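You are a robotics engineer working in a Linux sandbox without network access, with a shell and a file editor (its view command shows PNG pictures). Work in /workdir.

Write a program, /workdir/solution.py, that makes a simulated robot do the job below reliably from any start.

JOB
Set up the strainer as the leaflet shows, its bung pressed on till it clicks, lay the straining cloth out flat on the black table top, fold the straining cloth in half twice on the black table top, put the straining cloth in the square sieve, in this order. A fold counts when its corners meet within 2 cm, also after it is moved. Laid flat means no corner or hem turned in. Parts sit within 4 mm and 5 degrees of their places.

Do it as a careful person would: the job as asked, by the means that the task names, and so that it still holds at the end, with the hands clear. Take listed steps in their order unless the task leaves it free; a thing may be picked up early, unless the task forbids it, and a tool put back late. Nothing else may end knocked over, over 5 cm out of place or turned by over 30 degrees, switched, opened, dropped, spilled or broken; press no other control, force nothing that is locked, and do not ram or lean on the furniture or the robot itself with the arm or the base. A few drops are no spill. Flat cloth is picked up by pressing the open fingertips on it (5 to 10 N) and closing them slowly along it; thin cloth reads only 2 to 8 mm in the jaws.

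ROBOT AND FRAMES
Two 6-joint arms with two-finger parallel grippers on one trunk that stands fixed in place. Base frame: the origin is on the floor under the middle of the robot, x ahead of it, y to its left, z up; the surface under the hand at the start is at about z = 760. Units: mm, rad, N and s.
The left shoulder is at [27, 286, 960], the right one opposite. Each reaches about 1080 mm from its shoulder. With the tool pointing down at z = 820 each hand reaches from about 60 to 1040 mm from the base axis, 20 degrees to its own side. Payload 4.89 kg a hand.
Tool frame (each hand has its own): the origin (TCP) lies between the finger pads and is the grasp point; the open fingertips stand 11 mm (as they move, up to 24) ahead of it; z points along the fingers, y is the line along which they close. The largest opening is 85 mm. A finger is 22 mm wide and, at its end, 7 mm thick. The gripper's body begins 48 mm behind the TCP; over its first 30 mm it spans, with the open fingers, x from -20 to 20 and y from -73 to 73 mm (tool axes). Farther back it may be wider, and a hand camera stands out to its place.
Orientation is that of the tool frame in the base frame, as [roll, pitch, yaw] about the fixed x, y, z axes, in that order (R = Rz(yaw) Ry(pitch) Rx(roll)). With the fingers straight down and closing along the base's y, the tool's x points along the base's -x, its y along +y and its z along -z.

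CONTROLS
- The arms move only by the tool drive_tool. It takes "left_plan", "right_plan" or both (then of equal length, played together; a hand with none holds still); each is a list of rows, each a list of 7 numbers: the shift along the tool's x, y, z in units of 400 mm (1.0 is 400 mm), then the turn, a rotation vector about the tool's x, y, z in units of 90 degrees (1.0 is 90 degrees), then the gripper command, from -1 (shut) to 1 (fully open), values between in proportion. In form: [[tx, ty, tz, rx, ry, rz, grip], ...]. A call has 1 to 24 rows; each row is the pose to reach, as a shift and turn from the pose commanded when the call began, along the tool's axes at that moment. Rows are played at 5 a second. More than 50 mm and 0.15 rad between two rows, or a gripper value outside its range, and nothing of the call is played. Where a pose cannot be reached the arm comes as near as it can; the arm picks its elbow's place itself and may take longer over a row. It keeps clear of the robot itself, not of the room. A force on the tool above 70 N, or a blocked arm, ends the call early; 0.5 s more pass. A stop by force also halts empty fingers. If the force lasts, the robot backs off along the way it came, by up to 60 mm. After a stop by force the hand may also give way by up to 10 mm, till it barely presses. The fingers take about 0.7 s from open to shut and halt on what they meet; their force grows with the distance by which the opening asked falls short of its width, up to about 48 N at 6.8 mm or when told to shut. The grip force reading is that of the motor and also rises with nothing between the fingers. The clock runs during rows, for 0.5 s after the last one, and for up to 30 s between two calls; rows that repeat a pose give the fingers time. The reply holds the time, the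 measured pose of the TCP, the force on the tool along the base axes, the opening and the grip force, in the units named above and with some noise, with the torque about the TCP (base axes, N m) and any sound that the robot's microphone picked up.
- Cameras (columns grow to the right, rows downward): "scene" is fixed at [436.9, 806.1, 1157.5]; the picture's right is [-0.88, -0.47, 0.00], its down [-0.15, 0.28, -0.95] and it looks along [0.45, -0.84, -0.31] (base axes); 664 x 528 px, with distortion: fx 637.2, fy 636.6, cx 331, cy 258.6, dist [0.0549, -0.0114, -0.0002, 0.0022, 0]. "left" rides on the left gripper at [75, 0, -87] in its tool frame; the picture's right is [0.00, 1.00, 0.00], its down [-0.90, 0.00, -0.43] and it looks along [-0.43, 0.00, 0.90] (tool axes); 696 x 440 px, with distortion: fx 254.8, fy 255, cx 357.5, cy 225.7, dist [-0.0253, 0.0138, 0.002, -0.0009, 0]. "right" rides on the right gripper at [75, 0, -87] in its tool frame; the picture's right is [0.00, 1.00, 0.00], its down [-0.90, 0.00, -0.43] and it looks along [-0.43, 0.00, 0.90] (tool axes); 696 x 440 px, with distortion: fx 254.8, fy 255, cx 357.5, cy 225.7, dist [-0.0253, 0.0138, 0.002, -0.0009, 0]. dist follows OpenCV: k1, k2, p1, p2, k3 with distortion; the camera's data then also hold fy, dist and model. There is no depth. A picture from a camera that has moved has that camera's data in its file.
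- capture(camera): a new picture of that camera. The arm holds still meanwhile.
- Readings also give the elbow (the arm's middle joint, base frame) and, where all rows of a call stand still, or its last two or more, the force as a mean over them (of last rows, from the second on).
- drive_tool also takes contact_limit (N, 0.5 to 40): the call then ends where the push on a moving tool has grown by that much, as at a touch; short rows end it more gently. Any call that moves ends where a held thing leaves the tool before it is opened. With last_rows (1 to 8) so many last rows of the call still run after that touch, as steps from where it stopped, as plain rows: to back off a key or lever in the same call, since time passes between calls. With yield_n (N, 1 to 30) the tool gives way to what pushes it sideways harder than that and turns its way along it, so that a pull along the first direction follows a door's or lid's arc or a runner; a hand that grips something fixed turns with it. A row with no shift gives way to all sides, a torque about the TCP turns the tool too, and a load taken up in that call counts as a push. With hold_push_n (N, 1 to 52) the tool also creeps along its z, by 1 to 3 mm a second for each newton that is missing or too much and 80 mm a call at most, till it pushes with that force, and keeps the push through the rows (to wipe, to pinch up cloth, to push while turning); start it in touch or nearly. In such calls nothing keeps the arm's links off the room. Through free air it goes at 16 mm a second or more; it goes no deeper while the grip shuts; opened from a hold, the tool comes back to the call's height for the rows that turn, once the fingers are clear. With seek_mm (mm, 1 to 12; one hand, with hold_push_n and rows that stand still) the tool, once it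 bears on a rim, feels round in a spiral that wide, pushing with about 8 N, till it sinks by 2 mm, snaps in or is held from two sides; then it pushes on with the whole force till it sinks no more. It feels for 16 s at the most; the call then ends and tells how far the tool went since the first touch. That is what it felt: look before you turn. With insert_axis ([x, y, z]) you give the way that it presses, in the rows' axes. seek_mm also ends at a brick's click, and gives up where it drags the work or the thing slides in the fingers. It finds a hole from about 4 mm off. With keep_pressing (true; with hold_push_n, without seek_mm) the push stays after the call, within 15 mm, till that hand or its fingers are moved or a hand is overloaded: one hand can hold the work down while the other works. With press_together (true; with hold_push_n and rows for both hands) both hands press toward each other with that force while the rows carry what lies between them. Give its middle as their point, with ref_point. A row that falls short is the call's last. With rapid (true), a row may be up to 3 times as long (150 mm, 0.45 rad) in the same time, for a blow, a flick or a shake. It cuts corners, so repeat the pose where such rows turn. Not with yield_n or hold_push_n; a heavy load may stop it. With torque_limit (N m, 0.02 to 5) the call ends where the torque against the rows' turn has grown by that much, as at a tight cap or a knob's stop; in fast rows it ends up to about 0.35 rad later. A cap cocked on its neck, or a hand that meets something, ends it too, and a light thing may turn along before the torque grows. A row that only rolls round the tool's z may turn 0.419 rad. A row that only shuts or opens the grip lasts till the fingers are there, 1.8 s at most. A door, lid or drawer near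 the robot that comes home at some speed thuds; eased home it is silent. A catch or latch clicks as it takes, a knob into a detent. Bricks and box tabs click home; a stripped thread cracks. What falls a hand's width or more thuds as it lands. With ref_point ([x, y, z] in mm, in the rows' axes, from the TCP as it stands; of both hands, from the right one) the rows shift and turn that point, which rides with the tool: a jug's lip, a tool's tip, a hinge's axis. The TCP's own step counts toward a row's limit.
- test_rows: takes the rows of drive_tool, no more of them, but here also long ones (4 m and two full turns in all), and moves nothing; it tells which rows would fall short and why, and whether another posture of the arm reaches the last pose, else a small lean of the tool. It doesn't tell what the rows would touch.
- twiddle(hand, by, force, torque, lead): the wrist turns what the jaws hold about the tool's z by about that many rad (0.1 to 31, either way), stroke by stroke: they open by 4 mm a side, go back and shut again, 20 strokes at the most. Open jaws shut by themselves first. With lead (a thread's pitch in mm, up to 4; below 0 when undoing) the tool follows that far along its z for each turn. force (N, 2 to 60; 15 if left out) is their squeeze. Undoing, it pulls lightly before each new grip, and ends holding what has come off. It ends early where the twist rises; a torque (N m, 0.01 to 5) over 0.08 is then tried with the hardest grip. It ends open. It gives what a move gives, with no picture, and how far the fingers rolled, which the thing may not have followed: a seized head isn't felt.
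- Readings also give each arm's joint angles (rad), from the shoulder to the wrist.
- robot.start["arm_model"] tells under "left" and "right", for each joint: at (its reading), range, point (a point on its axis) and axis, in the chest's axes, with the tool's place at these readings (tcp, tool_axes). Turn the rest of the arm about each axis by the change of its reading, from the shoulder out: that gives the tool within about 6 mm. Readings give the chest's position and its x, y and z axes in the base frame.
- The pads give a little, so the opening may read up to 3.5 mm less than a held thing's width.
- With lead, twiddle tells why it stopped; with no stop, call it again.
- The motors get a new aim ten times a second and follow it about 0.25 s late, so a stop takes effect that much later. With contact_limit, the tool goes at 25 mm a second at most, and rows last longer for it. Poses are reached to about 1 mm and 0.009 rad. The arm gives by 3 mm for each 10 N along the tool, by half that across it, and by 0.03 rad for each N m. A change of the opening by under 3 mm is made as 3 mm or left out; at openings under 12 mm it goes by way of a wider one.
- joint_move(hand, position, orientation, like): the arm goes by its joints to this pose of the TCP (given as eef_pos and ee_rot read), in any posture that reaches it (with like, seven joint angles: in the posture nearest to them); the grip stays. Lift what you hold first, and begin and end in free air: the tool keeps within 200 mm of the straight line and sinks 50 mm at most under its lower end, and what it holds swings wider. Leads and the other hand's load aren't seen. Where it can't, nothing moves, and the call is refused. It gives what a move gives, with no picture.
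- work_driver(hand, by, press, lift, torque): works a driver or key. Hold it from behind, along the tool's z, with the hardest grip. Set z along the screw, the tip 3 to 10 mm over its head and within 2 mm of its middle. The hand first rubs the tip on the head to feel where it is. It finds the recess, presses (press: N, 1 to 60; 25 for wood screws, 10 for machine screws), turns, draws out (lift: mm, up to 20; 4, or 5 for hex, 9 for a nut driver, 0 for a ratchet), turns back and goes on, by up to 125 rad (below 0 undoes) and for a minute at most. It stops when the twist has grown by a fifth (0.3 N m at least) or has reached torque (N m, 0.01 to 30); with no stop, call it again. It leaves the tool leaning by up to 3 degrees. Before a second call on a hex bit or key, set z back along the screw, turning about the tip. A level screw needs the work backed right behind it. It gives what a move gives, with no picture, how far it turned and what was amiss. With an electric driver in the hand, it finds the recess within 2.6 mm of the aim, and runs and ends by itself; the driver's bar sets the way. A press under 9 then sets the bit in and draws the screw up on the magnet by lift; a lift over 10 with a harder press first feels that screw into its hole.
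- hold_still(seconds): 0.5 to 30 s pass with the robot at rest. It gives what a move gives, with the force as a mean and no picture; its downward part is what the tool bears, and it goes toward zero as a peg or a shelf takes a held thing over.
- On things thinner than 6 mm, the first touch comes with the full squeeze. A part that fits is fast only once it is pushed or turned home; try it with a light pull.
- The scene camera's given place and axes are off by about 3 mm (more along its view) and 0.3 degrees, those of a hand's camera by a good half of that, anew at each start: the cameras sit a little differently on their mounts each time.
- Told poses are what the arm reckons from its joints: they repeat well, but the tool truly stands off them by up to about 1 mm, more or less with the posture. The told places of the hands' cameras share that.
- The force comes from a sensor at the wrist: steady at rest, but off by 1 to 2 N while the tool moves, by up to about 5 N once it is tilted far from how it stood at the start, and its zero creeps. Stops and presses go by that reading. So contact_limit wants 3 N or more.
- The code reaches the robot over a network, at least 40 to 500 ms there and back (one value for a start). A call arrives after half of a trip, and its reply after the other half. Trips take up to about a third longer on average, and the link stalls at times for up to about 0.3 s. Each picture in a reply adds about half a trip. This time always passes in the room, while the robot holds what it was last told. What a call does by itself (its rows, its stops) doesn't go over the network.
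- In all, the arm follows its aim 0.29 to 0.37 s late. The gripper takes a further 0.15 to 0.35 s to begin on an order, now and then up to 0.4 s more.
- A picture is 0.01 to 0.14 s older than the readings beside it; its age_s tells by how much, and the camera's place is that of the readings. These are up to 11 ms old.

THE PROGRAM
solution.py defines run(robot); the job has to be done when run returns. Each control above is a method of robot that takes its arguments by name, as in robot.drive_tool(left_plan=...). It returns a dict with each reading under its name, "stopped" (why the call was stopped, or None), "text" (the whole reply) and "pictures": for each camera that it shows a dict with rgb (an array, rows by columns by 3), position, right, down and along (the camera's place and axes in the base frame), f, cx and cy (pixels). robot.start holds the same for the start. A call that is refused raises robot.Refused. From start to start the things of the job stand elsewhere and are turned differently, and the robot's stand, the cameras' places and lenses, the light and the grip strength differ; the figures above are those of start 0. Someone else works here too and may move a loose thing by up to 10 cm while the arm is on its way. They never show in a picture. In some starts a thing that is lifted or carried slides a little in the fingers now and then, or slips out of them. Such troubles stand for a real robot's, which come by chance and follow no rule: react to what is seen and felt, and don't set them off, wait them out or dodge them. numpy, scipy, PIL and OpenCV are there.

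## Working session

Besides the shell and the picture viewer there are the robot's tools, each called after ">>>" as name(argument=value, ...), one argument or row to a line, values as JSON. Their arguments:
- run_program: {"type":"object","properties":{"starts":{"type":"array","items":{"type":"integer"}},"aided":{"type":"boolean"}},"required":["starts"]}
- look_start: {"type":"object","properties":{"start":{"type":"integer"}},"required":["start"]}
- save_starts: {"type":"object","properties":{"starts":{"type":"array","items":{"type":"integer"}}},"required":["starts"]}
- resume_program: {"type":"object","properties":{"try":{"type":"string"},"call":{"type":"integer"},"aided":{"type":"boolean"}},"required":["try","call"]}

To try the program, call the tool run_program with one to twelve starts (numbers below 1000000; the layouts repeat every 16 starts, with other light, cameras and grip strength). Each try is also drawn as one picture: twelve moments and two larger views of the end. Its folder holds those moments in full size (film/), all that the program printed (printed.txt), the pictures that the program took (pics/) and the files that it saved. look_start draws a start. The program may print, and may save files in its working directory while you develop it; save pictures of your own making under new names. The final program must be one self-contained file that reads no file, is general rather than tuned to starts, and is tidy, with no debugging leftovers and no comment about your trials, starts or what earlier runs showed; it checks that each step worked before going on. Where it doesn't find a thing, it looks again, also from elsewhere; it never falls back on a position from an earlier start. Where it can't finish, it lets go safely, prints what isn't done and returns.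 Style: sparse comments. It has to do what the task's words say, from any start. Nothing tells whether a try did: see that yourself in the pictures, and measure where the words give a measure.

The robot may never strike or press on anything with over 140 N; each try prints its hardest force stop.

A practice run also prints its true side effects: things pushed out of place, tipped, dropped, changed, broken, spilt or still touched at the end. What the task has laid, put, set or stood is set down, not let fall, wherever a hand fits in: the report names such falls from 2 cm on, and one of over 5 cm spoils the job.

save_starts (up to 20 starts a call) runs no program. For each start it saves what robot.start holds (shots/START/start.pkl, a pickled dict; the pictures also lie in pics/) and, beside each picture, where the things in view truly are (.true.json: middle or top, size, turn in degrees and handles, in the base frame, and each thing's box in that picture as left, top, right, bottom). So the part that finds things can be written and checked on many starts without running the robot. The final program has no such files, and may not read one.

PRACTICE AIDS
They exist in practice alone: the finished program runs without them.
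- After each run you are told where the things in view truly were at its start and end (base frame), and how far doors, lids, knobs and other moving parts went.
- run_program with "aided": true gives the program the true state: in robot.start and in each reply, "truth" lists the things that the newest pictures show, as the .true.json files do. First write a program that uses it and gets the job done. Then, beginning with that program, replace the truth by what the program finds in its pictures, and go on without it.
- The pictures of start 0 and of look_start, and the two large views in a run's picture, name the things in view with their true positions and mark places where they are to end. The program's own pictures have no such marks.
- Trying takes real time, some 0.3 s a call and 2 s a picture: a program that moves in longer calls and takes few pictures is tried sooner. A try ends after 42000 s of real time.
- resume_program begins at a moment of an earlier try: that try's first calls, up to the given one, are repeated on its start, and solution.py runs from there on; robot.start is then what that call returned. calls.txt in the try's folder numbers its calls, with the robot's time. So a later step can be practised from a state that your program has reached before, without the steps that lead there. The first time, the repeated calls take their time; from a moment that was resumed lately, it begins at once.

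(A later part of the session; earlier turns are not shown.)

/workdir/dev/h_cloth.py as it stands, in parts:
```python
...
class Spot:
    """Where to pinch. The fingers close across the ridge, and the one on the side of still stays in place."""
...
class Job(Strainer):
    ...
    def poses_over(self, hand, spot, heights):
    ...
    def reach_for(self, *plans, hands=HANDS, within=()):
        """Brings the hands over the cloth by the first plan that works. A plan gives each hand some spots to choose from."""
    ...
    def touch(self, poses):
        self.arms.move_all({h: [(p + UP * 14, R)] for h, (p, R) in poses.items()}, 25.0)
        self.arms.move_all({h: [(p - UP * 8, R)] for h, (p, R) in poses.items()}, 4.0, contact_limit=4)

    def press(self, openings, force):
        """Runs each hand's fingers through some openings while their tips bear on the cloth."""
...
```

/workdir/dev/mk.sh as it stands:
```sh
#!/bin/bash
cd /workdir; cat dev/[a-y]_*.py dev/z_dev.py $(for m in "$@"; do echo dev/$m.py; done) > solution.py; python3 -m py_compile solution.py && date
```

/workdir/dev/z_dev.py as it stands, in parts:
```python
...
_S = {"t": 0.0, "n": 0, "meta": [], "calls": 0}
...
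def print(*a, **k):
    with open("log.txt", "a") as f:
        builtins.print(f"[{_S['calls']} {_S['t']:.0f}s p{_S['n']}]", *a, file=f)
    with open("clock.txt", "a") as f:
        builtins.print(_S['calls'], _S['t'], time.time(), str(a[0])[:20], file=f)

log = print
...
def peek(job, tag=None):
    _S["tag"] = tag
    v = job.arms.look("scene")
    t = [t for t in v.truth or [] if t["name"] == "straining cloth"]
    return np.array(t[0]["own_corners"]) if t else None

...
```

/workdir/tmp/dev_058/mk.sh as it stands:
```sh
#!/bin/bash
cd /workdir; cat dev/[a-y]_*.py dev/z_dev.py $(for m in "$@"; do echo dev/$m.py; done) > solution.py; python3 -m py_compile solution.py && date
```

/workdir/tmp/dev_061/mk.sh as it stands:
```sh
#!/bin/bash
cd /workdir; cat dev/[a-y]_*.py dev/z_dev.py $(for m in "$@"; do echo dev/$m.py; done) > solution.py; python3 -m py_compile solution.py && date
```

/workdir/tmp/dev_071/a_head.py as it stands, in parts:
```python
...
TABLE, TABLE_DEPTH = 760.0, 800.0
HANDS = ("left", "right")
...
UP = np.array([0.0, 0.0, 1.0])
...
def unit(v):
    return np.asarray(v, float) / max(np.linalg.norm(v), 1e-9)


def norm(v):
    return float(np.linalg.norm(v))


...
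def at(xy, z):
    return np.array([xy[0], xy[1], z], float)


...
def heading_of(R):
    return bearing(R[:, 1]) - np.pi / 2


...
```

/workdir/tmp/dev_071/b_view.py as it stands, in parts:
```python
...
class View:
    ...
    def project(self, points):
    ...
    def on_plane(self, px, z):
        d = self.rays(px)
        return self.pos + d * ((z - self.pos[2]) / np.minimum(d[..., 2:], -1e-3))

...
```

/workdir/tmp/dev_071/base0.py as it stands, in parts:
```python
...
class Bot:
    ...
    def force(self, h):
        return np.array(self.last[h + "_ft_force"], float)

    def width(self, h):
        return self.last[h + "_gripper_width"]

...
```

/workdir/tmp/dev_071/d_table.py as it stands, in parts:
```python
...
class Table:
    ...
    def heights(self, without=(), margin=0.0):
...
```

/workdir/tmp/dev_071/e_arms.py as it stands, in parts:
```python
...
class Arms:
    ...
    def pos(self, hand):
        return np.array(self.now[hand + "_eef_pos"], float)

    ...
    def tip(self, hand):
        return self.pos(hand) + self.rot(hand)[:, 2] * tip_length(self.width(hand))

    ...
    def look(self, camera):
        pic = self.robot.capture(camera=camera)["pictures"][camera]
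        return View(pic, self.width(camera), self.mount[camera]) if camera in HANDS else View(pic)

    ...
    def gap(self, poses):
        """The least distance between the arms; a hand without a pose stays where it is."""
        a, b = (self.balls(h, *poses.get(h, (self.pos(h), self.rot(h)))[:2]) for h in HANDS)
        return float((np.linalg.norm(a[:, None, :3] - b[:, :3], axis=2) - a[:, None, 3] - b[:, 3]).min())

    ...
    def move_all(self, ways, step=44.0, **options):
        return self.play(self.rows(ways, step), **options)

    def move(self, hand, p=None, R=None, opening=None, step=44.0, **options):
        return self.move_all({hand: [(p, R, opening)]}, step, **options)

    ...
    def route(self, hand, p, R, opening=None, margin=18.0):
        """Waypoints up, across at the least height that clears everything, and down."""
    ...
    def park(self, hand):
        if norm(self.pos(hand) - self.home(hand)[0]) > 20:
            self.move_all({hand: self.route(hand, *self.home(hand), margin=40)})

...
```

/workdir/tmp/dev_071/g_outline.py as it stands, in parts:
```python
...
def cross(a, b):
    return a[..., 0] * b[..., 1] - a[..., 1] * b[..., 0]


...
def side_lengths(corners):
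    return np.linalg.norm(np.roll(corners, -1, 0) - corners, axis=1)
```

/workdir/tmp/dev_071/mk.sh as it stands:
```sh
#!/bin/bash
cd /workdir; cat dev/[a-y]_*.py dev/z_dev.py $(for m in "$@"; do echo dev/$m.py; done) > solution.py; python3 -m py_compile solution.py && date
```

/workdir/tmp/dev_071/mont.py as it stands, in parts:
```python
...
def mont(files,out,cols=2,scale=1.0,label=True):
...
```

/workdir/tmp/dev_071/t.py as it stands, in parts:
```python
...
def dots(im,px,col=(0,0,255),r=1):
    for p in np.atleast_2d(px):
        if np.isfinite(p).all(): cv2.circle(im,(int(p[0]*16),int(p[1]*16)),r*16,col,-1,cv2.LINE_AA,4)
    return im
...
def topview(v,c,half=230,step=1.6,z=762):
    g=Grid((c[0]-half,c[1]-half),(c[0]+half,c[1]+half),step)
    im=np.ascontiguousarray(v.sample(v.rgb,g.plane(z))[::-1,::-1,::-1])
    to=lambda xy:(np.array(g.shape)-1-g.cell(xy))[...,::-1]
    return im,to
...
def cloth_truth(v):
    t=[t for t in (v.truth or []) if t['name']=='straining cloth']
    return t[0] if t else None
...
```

```bash
cd /workdir; dev/lg2 079 79 72 68 70 73 75 | cut -c1-210; grep -h "covered" runs/079_*/log.txt
```

```text
== 79

180 p57 641,51 699,-25 730,62^ 581,173 o0.21 a0.21 |hem st0 l609,163 r668,47 w1.5/2.0 sp195 tow@297,132x1.0/1.0/0.0
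200 p60 285,44 294,34 342,45^ 348,208 o0.24 a0.23 |pair st1 r363,-17 l355,166 w0.0/1.5 !the fingers didn't get hold of the cloth
216 p62 278,39 285,38 338,43^ 350,199 o0.24 a0.23 |pair st1 r341,-16 l333,174 w2.0/1.5 sp301 away@523,136
237 p65 318,149 514,-80^ 406,42 553,258 o0.47 a0.43 |pair st0 l342,133 r514,-52 w1.5/1.5 sp300 tow@333,126x1.0/3.0/0.0
257 p68 324,274 366,-16 353,110^ 361,112 o0.3 a0.29 |bulge st1 r371,1 l409,168 w2.0/1.5 sp208 away@508,121x1.0/9.0/0.0
277 p71 382,269 449,25 365,145 386,243 o0.33 a0.34 |hem st2 l392,132 r459,14 w1.5/2.0 sp137 tow@279,135
296 p74 520,-30 305,56 282,230 546,207 o0.6 a0.60 |pair st0 r521,191 l303,211 w2.0/1.5 sp225 away@523,136
317 p77 236,-27 240,287 529,294 536,-15 o0.95 a0.96 S304/302/295/312 b4 s9 |smooth
332 p79 254,-42 240,272 548,289 565,-24 o0.99 a1.01 cut S316/314/312/316 b4 s5 |fold 1 r411,-10 l395,261 w1.5/2.0 sp272 tow@419,144x1.0/16.0/0.55
350 p82 463,-62 617,211 617,209 462,-61^ o0.52 a0.52 cut S157/310/159/318 b6 s4 |fold 2 r525,87 l424,141 w10.3/5.9 sp106 tow@447,79 !sieve [680.39 358.16 843.65   1.49  -0.    -0.  ] 1.0 !covered [679.14 358.45
380 p89 609,103 609,56 562,-7 585,19 o0.28 a0.28 |pair st0 #1 l454,134 r443,-3 w4.0/1.5 sp136 tow@279,135
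399 p92 455,181 456,128 397,54 424,74 o0.26 a0.26 |hem st1 l394,207 r266,182 w2.4/0.4 !the fingers didn't get hold of the cloth
415 p94 463,191 459,145 412,74 431,98 o0.28 a0.28 |hem st1 l300,202 r299,77 w4.4/0.0 !the fingers didn't get hold of the cloth
431 p96 456,173 446,127 396,66 414,83 o0.28 a0.27 |bulge st1 l394,219 r282,128 w2.9/1.5 sp178 tow@297,132x1.0/1.0/0.0
451 p99 413,221 421,193 401,100 382,150 o0.26 a0.25 |bulge st2 l271,128 r338,52 w1.5/0.0 !the fingers didn't get hold of the cloth
467 p101 425,220 434,191 424,86 389,146 o0.27 a0.26 |bulge st2 r394,91 l333,220 w2.0/2.4 sp154 away@523,136
487 p104 431,300 449,219 545,41 384,204 o0.34 a0.34 |pair st0 r531,65 l444,273 w2.0/2.0 sp380 away@526,154x1.0/4.0/0.0 !the left hand can't get there
514 p109 279,414 259,209 300,-16 258,238 o0.3 a0.27 cut |bulge st0 r293,13 l276,250 w2.0/2.9 sp254 away@532,178x1.0/19.0/0.0
534 p112 388,395^ 474,226 568,25 390,239 o0.34 a0.34 |hem st1 l406,247 r532,82 w1.5/2.4 sp213 tow@315,129x1.0/2.0/0.0
553 p115 532,252 388,47 302,-49 313,237 o0.54 a0.54 |hem st0 l508,238 r443,66 w1.5/1.5 sp183 away@523,136
573 p118 538,246 480,16 244,-69 243,240 o0.87 a0.89 S247/296/299/312 b7 s34 |pair st0 r517,225 l268,228 w2.0/1.5 sp234 away@523,136
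594 p121 534,-29 232,-1 252,311 502,238 o0.95 a0.96 S308/307/280/313 b11 s20 |pair st0 r257,11 l512,-13 w1.5/1.5 sp238 away@523,136 !Stopped: no success with the cloth. Not done: spread the cloth, fold it twice
== 72

141 p44 602,45 681,-63 753,56 528,172 o0.37 a0.37 |pair st0 l548,152 r644,-6 w1.6/2.9 sp258 tow@300,71x1.0/4.0/0.0
160 p47 348,-12 380,-122 402,37 270,222 o0.5 a0.51 |pair st0 r381,-112 l393,105 w2.1/2.3 sp240 away@547,100
183 p52 289,46 564,-35 500,180 413,311 o0.69 a0.70 cut |pair st0 r551,-25 l561,228 w1.6/2.9 sp239 away@547,100
206 p57 299,20 559,-22 480,181 400,310 o0.69 a0.71 cut |pair st1 l404,280 r319,40 w2.1/2.1 sp237 tow@300,71x1.0/4.0/0.0
225 p60 306,-81 592,-15 530,262^ 267,225 o0.88 a0.89 S295/295/273/313 b9 s32 |smooth
243 p64 288,-74 588,-4 500,283^ 205,218 o0.94 a0.96 cut S313/307/301/311 b9 s8 |smooth
258 p66 284,-83 586,-5 505,291^ 203,217 o0.99 a1.00 cut S317/314/309/318 b8 s8 |fold 1 r432,-25 l362,237 w2.1/2.1 sp276 tow@399,60x1.0/4.0/0.7
276 p69 584,-37 583,-35 478,252^ 475,257 o0.52 a0.51 S159/317/157/320 b5 s4 |fold 2 l512,103 r405,62 w2.9/3.6 sp108 tow@447,61 !sieve [562.28 415.54 843.38   0.06   0.01   0.  ] 1.0 !covered [561.23 416.61   0.
306 p76 574,140 566,138 531,138 582,120 o0.25 GAP54 a0.25 S152/156/164/154 b6 s4 |transfer l415,58 w1.6 !in sieve [138. 215. 146. 147.] 1.125665086981869 0.1513353115727003 (array([1.14, 1.82, 4. l583,414 w2.9
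342 p81 436,115^ 369,209 483,180 524,148 o0.31 a0.31 |hem st0 r516,127 l427,218 w1.6/7.3 sp139 away@547,100
362 p84 502,72 335,216 268,-23 547,34 o0.66 a0.66 |pair st0 r292,-12 l526,24 w1.6/0.0 !the fingers didn't get hold of the cloth
378 p86 506,61 330,197 277,-36 553,28 o0.63 a0.63 |pair st0 r540,143 l302,188 w2.3/7.5 sp233 away@547,100
399 p89 477,-17 557,216^ 320,195 449,-19 o0.67 a0.68 |hem st1 r345,181 l536,232 w1.6/2.1 sp198 tow@282,68x1.0/1.0/0.0
419 p92 490,71 252,170^ 268,-51 512,14 o0.6 a0.61 |hem st2 r506,141 l317,162 w2.1/2.3 sp201 away@547,100
440 p95 471,2 572,229^ 333,276 337,-2 o0.66 a0.68 |pair st3 #1 r530,9 l538,177 w2.1/2.1 sp166 away@547,100
460 p98 482,2 520,225 343,283 379,22 o0.59 a0.61 |pair st4 l359,258 w2.1
478 p100 534,59 505,226 293,213 482,112 o0.34 a0.34 |pair st0 r313,194 l541,68 w2.1/3.1 sp258 away@547,100
500 p103 530,272 407,176^ 541,-64 391,161^ o0.37 a0.39 |bulge st1 #2 l421,160 r527,5 w2.1/6.5 sp195 tow@282,68x1.0/1.0/0.0
519 p106 363,149 269,166^ 328,-87 242,184 o0.3 a0.29 |hem st2 l266,169 r321,-50 w1.3/3.1 sp254 tow@300,71x1.0/4.0/0.0
539 p109 569,202 279,192 307,-75^ 464,-45 o0.66 a0.67 |pair st0 r544,187 l306,192 w1.6/2.1 sp214 away@547,100
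560 p112 568,-35 531,256 260,205 276,-51 o0.84 a0.86 S292/294/296/281 b16 s25 |pair st0 r301,-36 l543,-27 w1.6/1.3 sp228 away@547,100
582 p115 538,254 263,245 281,-66 534,-21 o0.88 a0.90 S274/297/288/315 b7 s10 |smooth !Stopped: no success with the cloth. Not done: spread the cloth, fold it twice and put it i
== 68

182 p54 706,78 768,29 807,184 571,154 o0.36 a0.36 |pair st0 r789,184 l596,160 w1.6/1.6 sp208 away@673,85
203 p57 395,229 379,-84 694,-82 688,207 o0.95 a0.97 S310/292/297/315 b6 s6 |smooth
218 p59 390,227 378,-87 696,-89 699,220 o0.98 a1.01 S317/313/316/317 b3 s4 |fold 1 r534,-69 l545,202 w2.1/1.6 sp274 tow@461,85
236 p62 603,242 603,-73 604,-68 599,243 o0.52 a0.52 S160/319/158/317 b3 s2 |fold 2 r581,84 l466,86 w9.9/2.3 !the fingers didn't get hold of the cloth
259 p65 601,210 604,-72 615,-49 596,211 o0.45 a0.47 S150/286/160/299 b6 s11 |pair st0 r590,-44 l581,184 w3.1/2.3 sp218 away@673,85
279 p68 691,223 689,-67 694,-45 679,228 o0.49 a0.50 S151/294/154/320 b9 s11 |pair st1 l539,218 r543,-42 w0.0/1.6 !the fingers didn't get hold of the cloth
297 p70 686,237 694,-71 693,-57 678,236 o0.51 a0.51 S158/307/152/322 b5 s4 |pair st1 l551,216 r555,-48 w2.1/1.3 sp236 tow@377,85
316 p73 426,237 449,-38 513,-57 484,246 o0.43 a0.43 |pair st2 r511,-27 l492,217 w1.6/1.6 sp221 away@673,85
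336 p76 379,230 369,-81 684,-82 688,225 o0.97 a1.00 S314/313/312/311 b3 s7 |fold 1 r525,-62 l531,206 w2.1/2.1 sp270 tow@461,85
354 p79 600,240 604,-73 605,-68 602,241 o0.51 a0.52 S159/316/160/317 b3 s2 |fold 2 r581,84 l465,83 w2.9/11.2 sp111 tow@447,61 !sieve [676.19 449.14 844.92   1.45   0.    -0.  ] 1.0 !covered [677.19 449.83   1.4
385 p86 572,-16 577,-16 560,-39 574,-15 o0.27 GAP29 a0.27 S144/167/162/148 b4 s12 |transfer l418,62 w0.0 !the cloth isn't in the fingers
400 p88 583,-16 589,-16 572,-39 585,-15 o0.27 GAP29 a0.27 |transfer l426,51 w1.3 !in sieve [156. 163. 166. 155.] 1.0653691826861102 0.006309148264984227 (array([2.77, 2.64, !FINISHED [[732. 342. 817.] !The job 
== 70

194 p59 698,46 735,-33 803,112 623,154 o0.32 a0.33 |bulge st0 l652,146 r754,-13 w0.0/2.2 !the fingers didn't get hold of the cloth
210 p61 694,43 743,-33 806,115 626,163 o0.34 a0.34 |bulge st0 #1 l655,152 r689,9 w0.0/3.2 !the fingers didn't get hold of the cloth
226 p63 688,51 763,-34 809,120 628,168 o0.35 a0.35 |bulge st0 l656,156 r775,-13 w1.4/2.2 sp379 tow@333,135x1.0/1.0/0.0
247 p66 375,174 292,-23 409,145 362,358 o0.26 a0.25 |hem st1 r296,39 l332,273 w1.4/3.2 sp273 tow@320,100
267 p69 430,116 375,-64 450,174 371,321 o0.36 a0.36 |pair st2 r382,-51 l441,146 w1.4/1.1 sp203 away@589,100
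287 p72 280,-46 588,-60 590,254 280,261 o0.97 a0.99 S313/314/312/309 b5 s5 |fold 1 r435,-32 l438,235 w1.4/2.2 sp273 tow@473,100x1.0/10.0/0.7
305 p75 611,-53 611,-57 614,255 614,255 o0.52 a0.51 S158/312/161/316 b3 s2 |fold 2 r596,98 l480,97 w2.9/2.9 sp110 tow@447,61 !sieve [733.06 387.72 843.64   1.49   0.    -0.  ] 1.0 !covered [732.63 387.43   1.49
336 p82 570,-18 565,-20 570,-21 589,-4 o0.26 GAP29 a0.26 |pair st0 #1 l444,12 r570,-0 w1.4/0.0 !the fingers didn't get hold of the cloth
354 p84 572,-34 567,-35 559,-30 585,-34 o0.27 GAP27 a0.27 |pair st0 r571,-6 l466,103 w2.2/2.5 sp145 away@589,100
375 p87 423,192 439,270 544,16 594,49 o0.35 a0.37 |hem st0 l462,263 r572,214 w2.2/2.2 sp139 away@589,100
396 p90 434,87 576,189 396,28 433,-101 o0.35 a0.36 |pair st1 l449,75 r429,-97 w1.4/1.4 sp214 tow@320,100
419 p95 332,208 358,298 252,176 345,20 o0.37 a0.38 cut |hem st2 l402,275 r436,151 w2.2/2.5 sp127 away@589,100
439 p98 486,85 534,191^ 403,120 435,-25 o0.35 a0.36 |bulge st3 r436,-29 l579,36 w1.4/2.2 sp179 away@589,100
460 p101 406,236 440,260 437,30^ 493,39 o0.37 a0.38 |bulge st4 l439,240 w3.6
478 p103 417,374 435,352 400,198 509,218 o0.22 a0.21 |pair st5 r541,218 l444,358 w2.9/0.0 !the fingers didn't get hold of the cloth
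494 p105 409,373 421,354 398,198 518,211 o0.22 a0.21 |bulge st5 l531,205 r433,186 w2.5/2.2 sp165 away@589,100
516 p108 369,249 357,3 573,2 576,174 o0.57 a0.58 |pair st0 r383,17 l584,24 w1.1/2.2 sp196 away@589,100
538 p111 316,-31 590,-3 608,180 373,243^ o0.76 a0.78 |pair st0 r342,-18 l566,1 w2.5/2.5 sp190 away@589,100
560 p114 603,-33 597,254 373,295 337,47^ o0.85 a0.88 S301/282/255/286 b15 s20 |pair st0 r594,-8 l580,242 w2.2/2.5 sp244 away@589,100
580 p117 595,-64 623,220 375,313 342,52^ o0.9 a0.92 S298/300/263/293 b13 s24 |pair st1 r588,-37 l610,212 w2.2/2.5 sp222 away@589,100
600 p120 596,-56 604,215 346,304 333,40^ o0.92 a0.94 S299/284/295/292 b13 s26 |pair st2 r606,217 l367,287 w2.2/2.2 sp221 away@589,100
621 p123 337,-88 622,-30 609,257 349,198^ o0.9 a0.94 S309/295/294/305 b16 s20 |pair st3 r361,-72 l607,-19 w2.5/2.5 sp221 away@589,100 !Stopped: no success with the cloth. Not done: spread the cloth, fold it twi
== 73

181 p54 660,-47 764,-8^ 735,29 525,-21 o0.28 a0.28 |hem st0 l554,-13 r670,-35 w1.6/1.6 sp195 tow@377,31
201 p57 323,-1 304,-132 452,-7 380,157 o0.37 a0.37 |pair st0 r479,-68 l390,124 w2.4/2.0 sp229 away@580,31
221 p60 302,94 386,-65 537,-56^ 599,177 o0.72 a0.74 |pair st0 r579,156 l330,86 w1.6/1.2 sp241 away@580,31
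243 p63 603,176 289,175 303,-139 584,-114 o0.94 a0.98 S304/291/312/313 b7 s12 |smooth
258 p65 600,182 285,178 299,-137 595,-120 o0.98 a1.01 S314/306/317/316 b11 s8 |pair st0 r596,-92 l587,156 w1.6/1.6 sp221 away@580,31
278 p68 596,178 282,185 285,-130 584,-131 o0.98 a1.00 S307/312/316/315 b6 s5 |fold 1 r439,-109 l440,160 w2.0/1.6 sp273 tow@437,61
296 p71 579,216 577,221 578,-95 574,-94 o0.49 a0.52 S159/317/161/319 b5 s3 |fold 2 r560,62 l444,61 w3.2/4.4 sp111 tow@447,61 !sieve [711.56 379.69 844.63   1.49  -0.    -0.  ] 1.0 !covered [709.98 379.76   1.49
327 p78 570,-19 573,-21 568,-21 564,-18 o0.26 GAP9 a0.25 S158/160/147/154 b3 s5 |transfer l418,61 w1.6 !in sieve [196. 182. 167. 100.] 1.162959043777516 0.1927710843373494 (array([3.45, 3.46, 0. l737,380 w5.6
363 p83 386,276 482,46 496,136 389,261 o0.23 a0.23 |bulge st0 l412,211 r492,70 w0.8/2.0 !the cloth isn't in the fingers
387 p85 426,9 392,-122 428,33 435,248 o0.53 a0.53 |hem st0 l429,225 r496,104 w2.0/2.0 sp137 away@580,31
407 p88 312,126 325,-57 488,-51 615,105 o0.65 a0.67 |pair st0 r589,102 l337,111 w2.4/1.6 sp236 away@580,31
429 p91 611,158 300,171 286,-142 595,-142 o0.98 a1.00 S320/306/315/313 b6 s9 |fold 1 r447,-123 l456,142 w1.6/2.0 sp269 tow@437,61
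447 p94 579,218 575,219 578,-95 574,-90^ o0.49 a0.52 S160/317/160/318 b6 s4 |fold 2 r561,60 l445,60 w2.8/3.2 sp111 tow@447,61 !sieve [711.69 379.92 843.99   1.49  -0.    -0.  ] 1.0 !covered [710.01 379.75   1.4
478 p101 563,-28 587,-6 588,0 568,-14 o0.27 GAP38 a0.27 |hem st0 r444,9 l459,137 w1.6/2.0 sp131 tow@377,31
497 p104 503,-52 504,63 416,49 430,-17 o0.24 a0.24 |bulge st1 l468,122 r481,-41 w2.0/2.0 sp172 away@580,31
517 p107 614,-56 536,127 321,67 322,-62 o0.54 a0.56 |pair st0 r345,-54 l589,-43 w2.0/1.6 sp222 away@580,31
539 p110 602,177 291,185 281,-129 593,-127 o0.98 a1.01 S319/310/314/312 b4 s6 |fold 1 r442,-109 l447,158 w1.6/1.6 sp270 tow@437,61
557 p113 579,219 574,218 577,-96 575,-90^ o0.49 a0.52 S163/317/160/319 b6 s4 |fold 2 r561,60 l444,61 w2.8/3.6 sp115 tow@447,61 !sieve [711.56 380.4  844.19   1.49  -0.    -0.01] 1.0 !covered [709.88 380.1    1.
588 p120 573,-21 578,-12 571,-21 564,-22 o0.25 GAP17 a0.25 S157/160/151/153 b4 s4 |transfer l421,63 w2.0 !in sieve [151. 178. 148. 158.] 1.0415747791890193 0.0 (array([5.17, 4.31, 7.34, 2.61]), 11 l721,380 w2.8
624 p125 366,268 361,227 385,243 432,216 o0.21 a0.21 |hem st0 r437,151 l358,259 w1.6/0.0 !the fingers didn't get hold of the cloth
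640 p127 367,263 365,228 389,252 439,225 o0.22 a0.22 |pair st0 r535,200 l453,281 w3.2/2.0 sp92 away@580,31
661 p130 510,121 454,35 418,5^ 428,-1 o0.23 a0.23 |hem st1 r464,-63 l592,-28 w2.4/2.0 sp145 away@580,31 !Stopped: no success with the cloth. Not done: spread the cloth, fold it twice and put it i
== 75

181 p54 667,110 775,92^ 819,157 609,251 o0.36 a0.35 cut |hem st0 l613,236 r647,114 w1.9/1.9 sp139 tow@374,67
200 p57 417,-38^ 511,-44 571,149 412,123 o0.46 a0.46 |pair st0 r429,-90 l551,125 w1.9/1.6 sp331 away@574,52
220 p60 535,-88 445,-28 594,227^ 409,48 o0.55 a0.56 |bulge st0 r579,-106 l425,-22 w0.0/0.0 !the fingers didn't get hold of the cloth
238 p62 526,-108 449,-29 582,230 408,50 o0.57 a0.57 |hem st0 r403,67 l535,175 w1.6/1.6 sp171 tow@374,67
257 p65 610,-101 610,208 358,223^ 381,-36 o0.81 a0.83 |pair st0 r600,-78 l599,182 w1.2/1.9 sp239 away@574,52
277 p68 598,-98 594,210 286,210 290,-99 o0.97 a0.99 S306/317/310/313 b6 s6 |fold 1 r442,-84 l440,186 w1.6/1.9 sp272 tow@437,61
295 p71 578,-92 579,219 577,223 577,-91 o0.5 a0.51 |fold 2 l557,61 r446,59 w2.4/2.4 sp103 tow@447,61 !sieve [615.33 433.76 844.37  -1.25   0.01  -0.  ] 1.0 !covered [614.58 434.84  -1.24] [-0.87  0.17  0.  ] 0.
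326 p78 567,141 556,161 580,157 584,122 o0.28 GAP49 a0.28 S140/178/168/151 b9 s12 |pair st0 r456,-3 l570,130 w1.6/1.9 sp144 away@574,52
348 p81 580,113 365,-65 382,-42 465,-24 o0.28 a0.29 |hem st1 r417,-96 l566,-42 w1.6/2.4 sp187 away@574,52
369 p84 421,206 525,-79 383,11 447,188 o0.43 a0.45 |pair st0 #1 r408,23 l448,145 w1.6/1.6 sp385 tow@374,67
389 p87 428,298 467,76 372,-135 356,75 o0.39 a0.38 |pair st1 r487,84 l443,269 w1.6/0.0 !the fingers didn't get hold of the cloth
405 p89 420,306 491,77 380,-129 357,81^ o0.41 a0.40 |bulge st1 l414,278 r387,81 w1.6/2.9 sp215 tow@374,67
434 p98 375,190 485,-29 497,-157 366,-49 o0.35 a0.34 |bulge st2 l376,160 r391,-43 w1.9/3.6 sp219 tow@374,67
463 p107 359,192 474,-34 508,-152^ 365,-45 o0.33 a0.32 |bulge st3 r444,-148 l391,-41 w2.4/2.9 sp128 tow@374,67
483 p110 461,206 468,111 418,-42 496,74^ o0.33 a0.32 |pair st4 l399,-20 w1.6
510 p118 608,-5 485,196^ 408,241^ 488,63^ o0.28 a0.27 |bulge st5 r586,8 l450,86 w1.6/2.4 sp173 tow@374,67
530 p121 374,-44^ 591,44^ 579,188 366,108 o0.49 a0.50 |pair st6 #1 l571,56 r431,21 w1.6/1.6 sp142 away@574,52
551 p124 518,6 570,129 291,163 310,-126^ o0.78 a0.81 |pair st0 r555,129 l315,151 w1.9/1.9 sp217 away@574,52
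573 p127 293,-129 582,-81 582,212 282,172^ o0.95 a0.98 S305/311/310/309 b14 s11 |pair st0 r560,194 l307,164 w1.6/1.9 sp234 away@574,52
595 p130 292,233 298,-63 590,-94 581,211 o0.95 a0.98 S309/304/306/308 b10 s11 |smooth
610 p132 290,231 293,-69 594,-96 598,212 o0.97 a1.00 S315/315/315/314 b11 s11 |sweep r314,-50 l515,131
619 p134 290,231 287,-76^ 594,-96 598,212 o0.97 a1.00 S315/315/315/315 b8 s6 |fold 1 r437,-72 l445,199 w1.9/1.9 sp275 tow@437,61 !Stopped: no success with the cloth. Not done: spread the cloth, fold it twice an
[382 832s p84] covered [677.19 449.83   1.45] [-0.28 -0.08  0.  ] 0.984375
[333 714s p80] covered [732.63 387.43   1.49] [ 0.64 -0.46 -0.  ] 0.984375
[303 618s p74] covered [561.23 416.61   0.07] [-0.24  0.16  0.  ] 0.9846153846153847
[324 667s p76] covered [709.98 379.76   1.49] [-0.48 -0.19  0.  ] 1.0
[475 1067s p99] covered [710.01 379.75   1.49] [-0.44 -0.21  0.  ] 1.0
[585 1340s p118] covered [709.88 380.1    1.49] [-0.57  0.14  0.  ] 1.0
[323 656s p76] covered [614.58 434.84  -1.24] [-0.87  0.17  0.  ] 0.984375
[377 851s p87] covered [679.14 358.45   1.49] [-0.07 -0.04  0.  ] 0.984375
```

```bash
cd /workdir
dev/py <<'E'
ims=[]
for s in (72,68,70,73,75):
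    r=Run(f'079_start{s}')
    for n,m in enumerate(r.meta):
        if m['tag']=='pinched' and n+2<len(r) and r.meta[n+1]['tag']=='hang':
            for k in (n+1,n+2):
                v=r[k];t=cloth_truth(v);c=v.project(np.array(t['centre']));size=210;px=290
                im=cv2.resize(cv2.getRectSubPix(bgr(v),(size,size),(float(c[0]),float(c[1]))),(px,px),interpolation=cv2.INTER_CUBIC)
                for i,q in enumerate(np.array(t['own_corners'])):
                    p=(v.project(q)-c)*px/size+px/2;dots(im,p,(0,0,255),2);cv2.putText(im,str(i),(int(p[0])+3,int(p[1])-3),0,.4,(255,0,0),1)
                cv2.putText(im,f"{s} p{k}",(3,14),0,.5,(0,255,255),1);ims.append(im)
                print(s,k,np.array(t['own_corners']).astype(int).tolist())
            k=next(j for j in range(n+2,len(r)) if r.meta[j]['tag']=='see')+1
            v=r[k];t=cloth_truth(v);im,to=topview(v,t['centre'],125,250/290)
            for i,q in enumerate(t['own_corners']):
                p=to(v.on_plane(v.project(np.array(q)),762));dots(im,p,(0,0,255),2);cv2.putText(im,str(i),(int(p[0])+3,int(p[1])-3),0,.45,(255,0,0),1)
            ims.append(cv2.resize(im,(290,290)));print(s,k,np.array(t['own_corners']).astype(int).tolist())
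mont(ims,'/workdir/tmp/a.png',6,1)
E
```

```text
72 70 [[578, -3, 762], [574, -1, 763], [487, 223, 776], [483, 230, 761]]
72 71 [[549, 134, 793], [548, 135, 807], [517, 132, 808], [535, 118, 788]]
72 75 [[574, 140, 761], [566, 138, 762], [531, 138, 761], [582, 120, 761]]
68 80 [[605, 206, 761], [612, -39, 761], [613, -34, 763], [608, 205, 768]]
68 81 [[543, -18, 801], [526, -19, 799], [512, -32, 809], [557, -16, 798]]
68 85 [[572, -16, 764], [577, -16, 761], [560, -39, 761], [574, -15, 770]]
70 76 [[617, -22, 764], [618, -25, 769], [612, 226, 766], [607, 233, 762]]
70 77 [[532, -19, 805], [530, -15, 802], [557, -19, 804], [552, -5, 784]]
70 81 [[570, -18, 761], [565, -20, 761], [570, -21, 766], [589, -4, 761]]
73 72 [[577, 184, 762], [579, 188, 761], [579, -64, 762], [574, -63, 769]]
73 73 [[557, -17, 805], [555, -20, 799], [530, -17, 801], [527, -9, 802]]
73 77 [[570, -19, 764], [573, -21, 761], [568, -21, 761], [564, -18, 761]]
73 95 [[590, 171, 761], [578, 187, 765], [576, -71, 761], [573, -61, 776]]
73 96 [[547, -20, 807], [554, -4, 788], [526, 6, 785], [516, -5, 808]]
73 100 [[563, -28, 761], [587, -6, 769], [588, 0, 761], [568, -14, 761]]
73 114 [[581, 182, 761], [575, 186, 761], [579, -66, 761], [576, -60, 775]]
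73 115 [[550, -18, 802], [553, -10, 796], [532, -15, 796], [522, -9, 805]]
73 119 [[573, -21, 762], [578, -12, 763], [571, -21, 761], [564, -22, 761]]
75 72 [[578, -63, 764], [584, 183, 761], [575, 204, 761], [570, -72, 766]]
75 73 [[553, 139, 806], [532, 148, 802], [531, 151, 784], [564, 114, 793]]
75 77 [[567, 141, 763], [556, 161, 761], [580, 157, 761], [584, 122, 769]]
```

View /workdir/tmp/a.png

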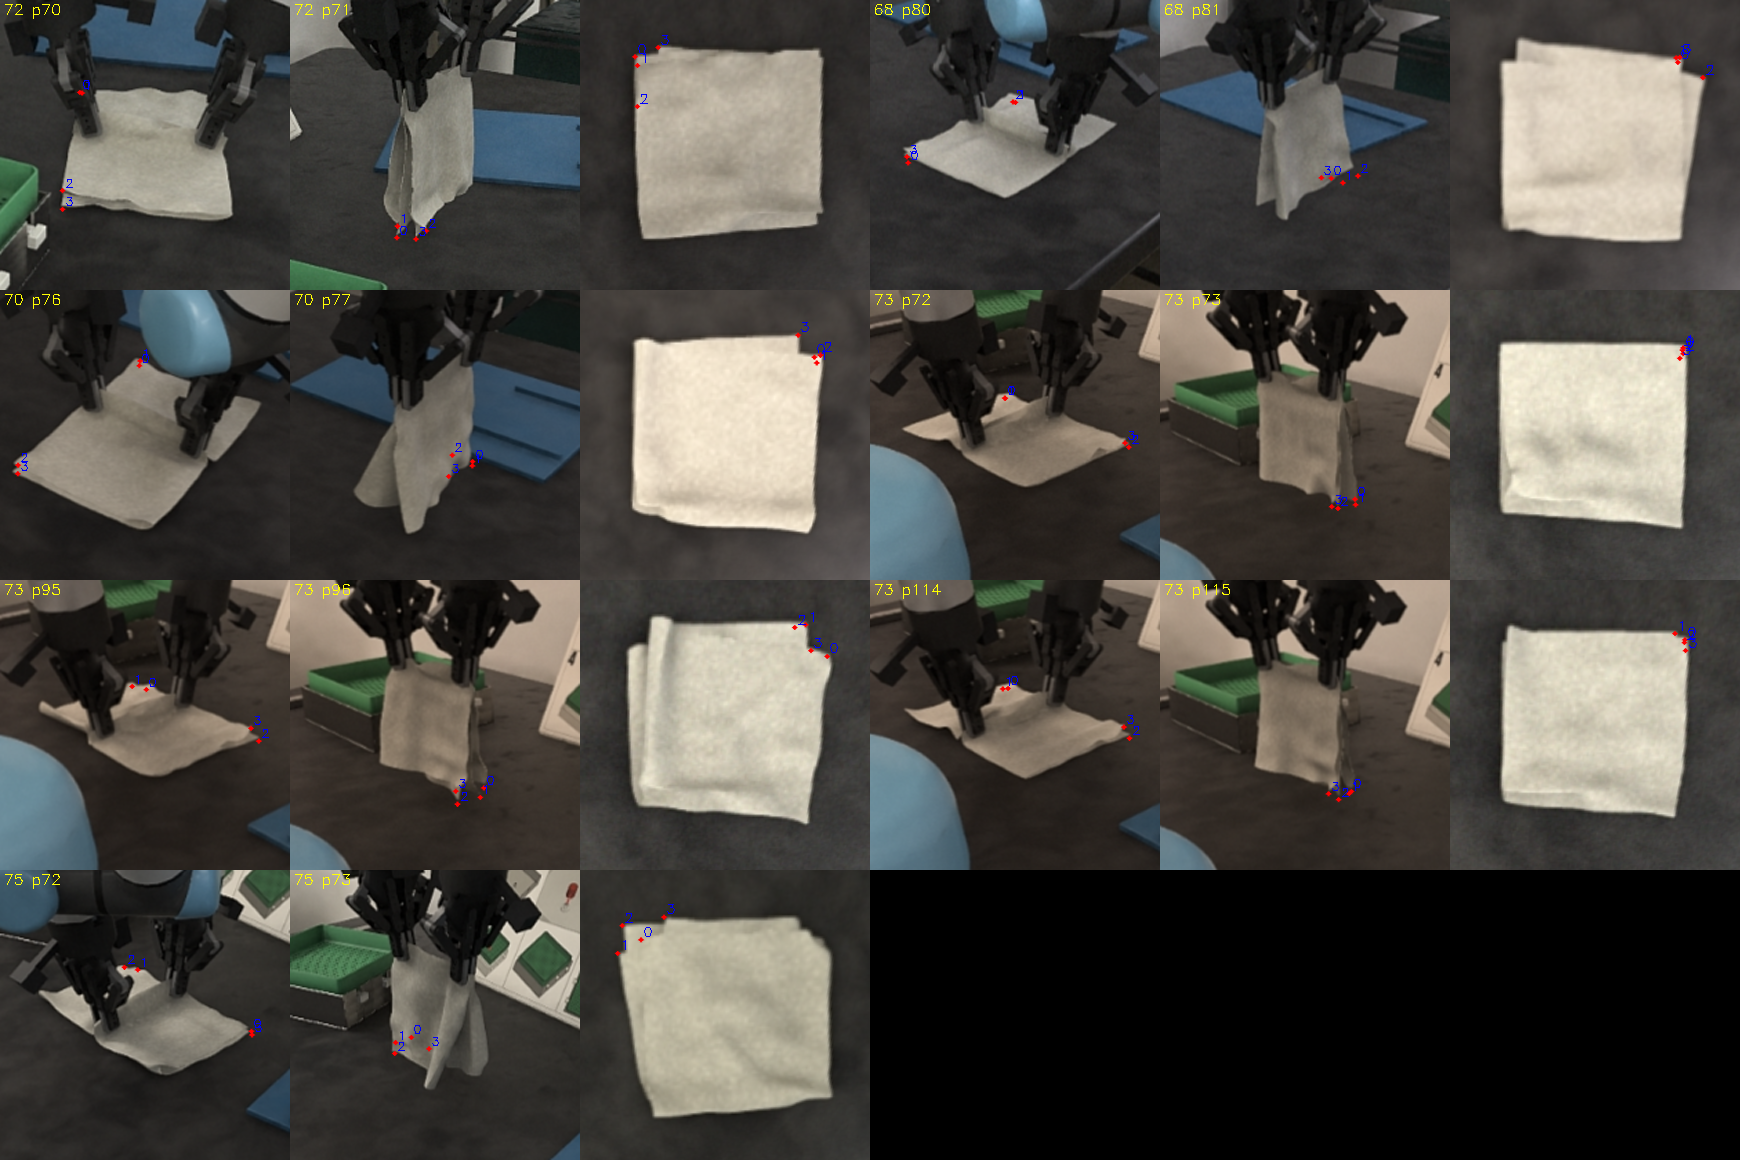

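```bash
cd /workdir
dev/py <<'E'
ims=[]
for s in (73,72):
    r=Run(f'079_start{s}')
    for n,m in enumerate(r.meta):
        if m['tag']=='scooped':
            for k in (n+1,n+2):
                v=r[k];t=cloth_truth(v);c=v.project(np.array(t['centre']));size=170;px=330
                im=cv2.resize(cv2.getRectSubPix(bgr(v),(size,size),(float(c[0]),float(c[1]))),(px,px),interpolation=cv2.INTER_CUBIC)
                for i,q in enumerate(np.array(t['own_corners'])):
                    p=(v.project(q)-c)*px/size+px/2;dots(im,p,(0,0,255),2);cv2.putText(im,str(i),(int(p[0])+3,int(p[1])-3),0,.4,(255,0,0),1)
                cv2.putText(im,f"{s} p{k}",(3,14),0,.5,(0,255,255),1);ims.append(im)
                print(s,k,np.array(t['own_corners']).astype(int).tolist())
            k=n+3
            v=r[k];t=cloth_truth(v);im,to=topview(v,t['centre'],140,280/330,z=818)
            for i,q in enumerate(t['own_corners']):
                p=to(v.on_plane(v.project(np.array(q)),818));dots(im,p,(0,0,255),2);cv2.putText(im,str(i),(int(p[0])+3,int(p[1])-3),0,.45,(255,0,0),1)
            ims.append(cv2.resize(im,(330,330)));print(s,k,np.array(t['own_corners']).astype(int).tolist())
mont(ims,'/workdir/tmp/a.png',3,1)
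E
```

```text
73 79 [[574, -20, 765], [580, -22, 761], [575, -22, 761], [571, -19, 761]]
73 80 [[576, -7, 814], [586, 20, 761], [575, 27, 761], [524, -5, 784]]
73 81 [[762, 304, 822], [827, 372, 836], [853, 346, 798], [781, 309, 830]]
73 121 [[578, -22, 763], [587, -12, 764], [580, -22, 761], [573, -23, 761]]
73 122 [[565, -9, 814], [580, 5, 798], [524, -1, 796], [515, 13, 789]]
73 123 [[769, 297, 817], [792, 323, 827], [777, 286, 817], [787, 296, 813]]
72 77 [[580, 140, 761], [568, 139, 762], [537, 139, 761], [587, 119, 761]]
72 78 [[591, 75, 761], [550, 128, 819], [516, 158, 828], [586, 57, 761]]
72 79 [[718, 357, 835], [616, 478, 816], [604, 520, 814], [701, 348, 802]]
```

View /workdir/tmp/a.png

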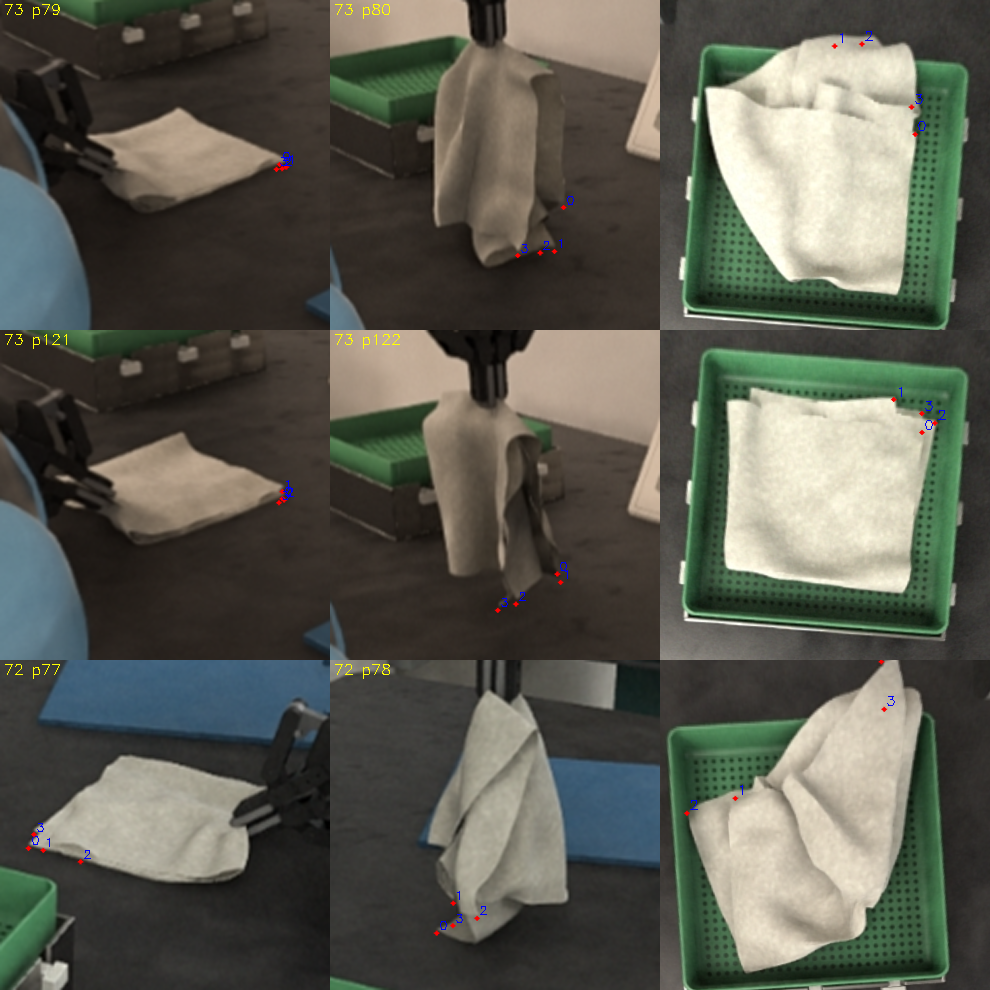

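```bash
cd /workdir && cat > dev/x.py <<'E'

RUN = int(re.search(r"(\d+)_start", os.getcwd()).group(1))
def state(job, tag):
    K = peek(job, str(tag)); a = job.arms
    log("RESULT", tag, [(round(a.width(h), 1), round(a.force(h)[2], 1), round(a.tip(h)[2] - TABLE, 1)) for h in HANDS], K.round().tolist(), np.linalg.norm(K - np.roll(K, -1, 0), axis=1).round())

def slanted(job, hand, place, inward, opening, slant):
    ridge = np.cross(inward, UP); heights = job.table.heights(("cloth", "board"), 8)
    spot = Spot(place + inward * (opening / 2 * np.cos(slant)), ridge, opening, slant=ridge * slant)
    opts = sorted(job.poses_over(hand, spot, heights), key=lambda o: o[-1])
    log("opts", [(round(heading_of(o[2]), 2), round(o[-1], 2), round(job.arms.gap({hand: o[1:3]}))) for o in opts])
    return opts[0][1:3]

def hand_pic(job, hand, tag):
    _S["tag"] = tag; job.arms.look(hand)

def EXP(job):
    arms = job.arms
    o, c, b = look(job)
    s = side_lengths(c); k = int(s[1] + s[3] > s[0] + s[2])
    a, b = sorted((at((c[i] + c[(i + 1) % 4]) / 2, TABLE) for i in (k, k + 2)), key=lambda q: q[0])
    d = unit(b - a)
    arms.park("left")
    poses = job.reach_for([[Spot(b - d * 75, d, 84)]], hands=["right"])
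    job.touch(poses)
    job.press({"right": np.array([84, 84, 84, 80, 76, 72, 68, 64, 60, 56, 56])}, 7); state(job, "arch")
    p, R = slanted(job, "left", b + d * 25, -d, 50, 0.9)
    arms.move_all({"left": arms.route("left", p + UP * 12 + d * 30, R, 50.0)})
    hand_pic(job, "left", "tunnel"); state(job, "near")
    hand_pic(job, "right", "r")
    arms.move("right", arms.pos("right") + UP * 60, step=10.0); state(job, "free")
    hand_pic(job, "left", "tunnel free"); hand_pic(job, "right", "r")
E
cat > dev/pics <<'E'
#!/bin/bash
# pics [first] [size] [cols]: log and pictures of the last run (scene cropped round the cloth)
cd /workdir; d=$(ls runs | tail -1); echo $d; grep -v truth runs/$d/log.txt | cut -c1-220; dev/py <<F
r=Run('$d');ims=[];size=${2:-260};px=380
for n in range(${1:-3},len(r)+1):
    v=r[n];t=cloth_truth(v)
    c=v.project(np.array(t['centre'])) if t else np.array([350.,220]);sz=size if v.meta['cam']=='scene' else 400
    if v.meta['cam']!='scene': c=np.array([np.clip(c[0],200,496),220.])
    im=cv2.resize(cv2.getRectSubPix(bgr(v),(sz,sz),(float(c[0]),float(c[1]))),(px,px),interpolation=cv2.INTER_CUBIC)
    for i,q in enumerate(np.array(t['own_corners']) if t else []):
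        p=(v.project(q)-c)*px/sz+px/2;dots(im,p,(0,0,255),2)
    cv2.putText(im,f"p{n} {v.meta.get('tag')}",(3,14),0,.5,(0,255,255),1);ims.append(im)
mont(ims,'/workdir/tmp/a.png',${3:-4},1)
F
E
chmod +x dev/pics; dev/mk.sh stdata m18 x
```

```text
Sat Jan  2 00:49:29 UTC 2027
```

>>> resume_program(
  try="068_start44",
  call=358,
  aided=true,
)

```text
start 44: the program ran to its end; ended at 806 s after 15 calls; force stops 0; side effects: none; picture: runs/080_start44/film.png
truly, at the start (base frame, mm): straining pan middle [727.0, 451.0, 790.0], turned 103.0 degrees; support bar middle [528.0, -228.0, 781.0], turned -103.0 degrees; support bar middle [572.0, -239.0, 781.0], turned -103.0 degrees; support bar middle [617.0, -250.0, 781.0], turned -103.0 degrees; square sieve middle [807.0, -313.0, 786.0], turned 33.0 degrees; drain bung middle [527.0, 192.0, 772.0], turned -175.0 degrees; straining cloth middle [718.0, 46.0, 780.0], its own corners [[692.0, 30.0, 761.0], [756.0, -39.0, 761.0], [773.0, 38.0, 816.0], [611.0, 144.0, 761.0]], 23% lying open; black table top top [725.0, 100.0, 760.0], turned 0.0 degrees; square sieve top [807.0, -313.0, 772.0], turned 33.0 degrees; sieve board middle [691.0, -268.0, 768.0], turned -103.0 degrees
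truly, at the end (base frame, mm): straining pan middle [727.0, 451.0, 790.0], turned 103.0 degrees; support bar middle [660.0, 437.0, 803.0], turned -77.0 degrees; support bar middle [728.0, 451.0, 803.0], turned -77.0 degrees; support bar middle [796.0, 467.0, 803.0], turned -78.0 degrees; square sieve middle [728.0, 451.0, 827.0], turned 12.0 degrees; straining cloth middle [531.0, 107.0, 763.0], its own corners [[604.0, 247.0, 761.0], [599.0, -36.0, 761.0], [603.0, -37.0, 767.0], [603.0, 248.0, 761.0]], 46% lying open; black table top top [725.0, 100.0, 760.0], turned 0.0 degrees; square sieve top [728.0, 451.0, 813.0], turned 102.0 degrees; strainer leaflet middle [1027.0, 112.0, 893.0], turned -89.0 degrees; sieve board middle [691.0, -268.0, 768.0], turned -103.0 degrees
<run_path>.Slipped: stopped in row 3 (right hand): the held thing left the tool; the commanded pose is now the measured one
```

```bash
cd /workdir && dev/pics
```

```text
080_start44
[3 784s p2] quad [[447.0, -51.0], [606.0, -53.0], [605.0, 265.0], [447.0, 266.0]] [159. 318. 158. 317.] [8. 2. 4. 1.] 5.8 0.517 0.0
[5 788s p2] plan [0] [('right', array([531., 107.]), 0.0)]
[10 799s p3] RESULT arch [(85.2, -0.2, 259.3), (55.9, 6.0, 1.6)] [[603.0, 248.0, 761.0], [599.0, -36.0, 761.0], [603.0, -37.0, 768.0], [603.0, 248.0, 762.0]] [284.   8. 285.   1.]
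[10 799s p3] opts [(-1.58, 14.39, 45), (-1.58, 14.82, 45), (1.56, 14.84, 45), (-1.58, 14.86, 45), (1.56, 15.21, 45), (-1.58, 15.25, 45), (-1.58, 15.32, 45), (1.56, 15.36, 45), (1.56, 15.57, 45), (1.56, 15.88, 45)]
[13 804s p5] RESULT near [(49.9, 1.1, 37.7), (55.9, 6.4, 1.7)] [[603.0, 248.0, 761.0], [599.0, -36.0, 761.0], [603.0, -37.0, 768.0], [603.0, 248.0, 762.0]] [284.   8. 285.   1.]
[15 806s p6]    >> stopped in row 3 (right hand): the held thing left the tool; the commanded pose is now the measured one
[15 806s p6] Traceback (most recent call last):
  File "solution.py", line 2509, in run
    main(Spy(robot))
    ~~~~^^^^^^^^^^^^
  File "solution.py", line 2539, in main
    EXP(job)
    ~~~^^^^^
  File "solution.py", line 2570, in EXP
    arms.move("right", arms.pos("right") + UP * 60, step=10.0); state(job, "free")
    ~~~~~~~~~^^^^^^^^^^^^^^^^^^^^^^^^^^^^^^^^^^^^^^^^^^^^^^^^^
  File "solution.py", line 868, in move
    return self.move_all({hand: [(p, R, opening)]}, step, **options)
           ~~~~~~~~~~~~~^^^^^^^^^^^^^^^^^^^^^^^^^^^^^^^^^^^^^^^^^^^^
  File "solution.py", line 865, in move_all
    return self.play(self.rows(ways, step), **options)
           ~~~~~~~~~^^^^^^^^^^^^^^^^^^^^^^^^^^^^^^^^^^
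  File "solution.py", line 835, in play
    raise (Slipped if "left the tool" in why else Mishap)(why)
<run_path>.Slipped: stopped in row 3 (right hand): the held thing left the tool; the commanded pose is now the measured one
```

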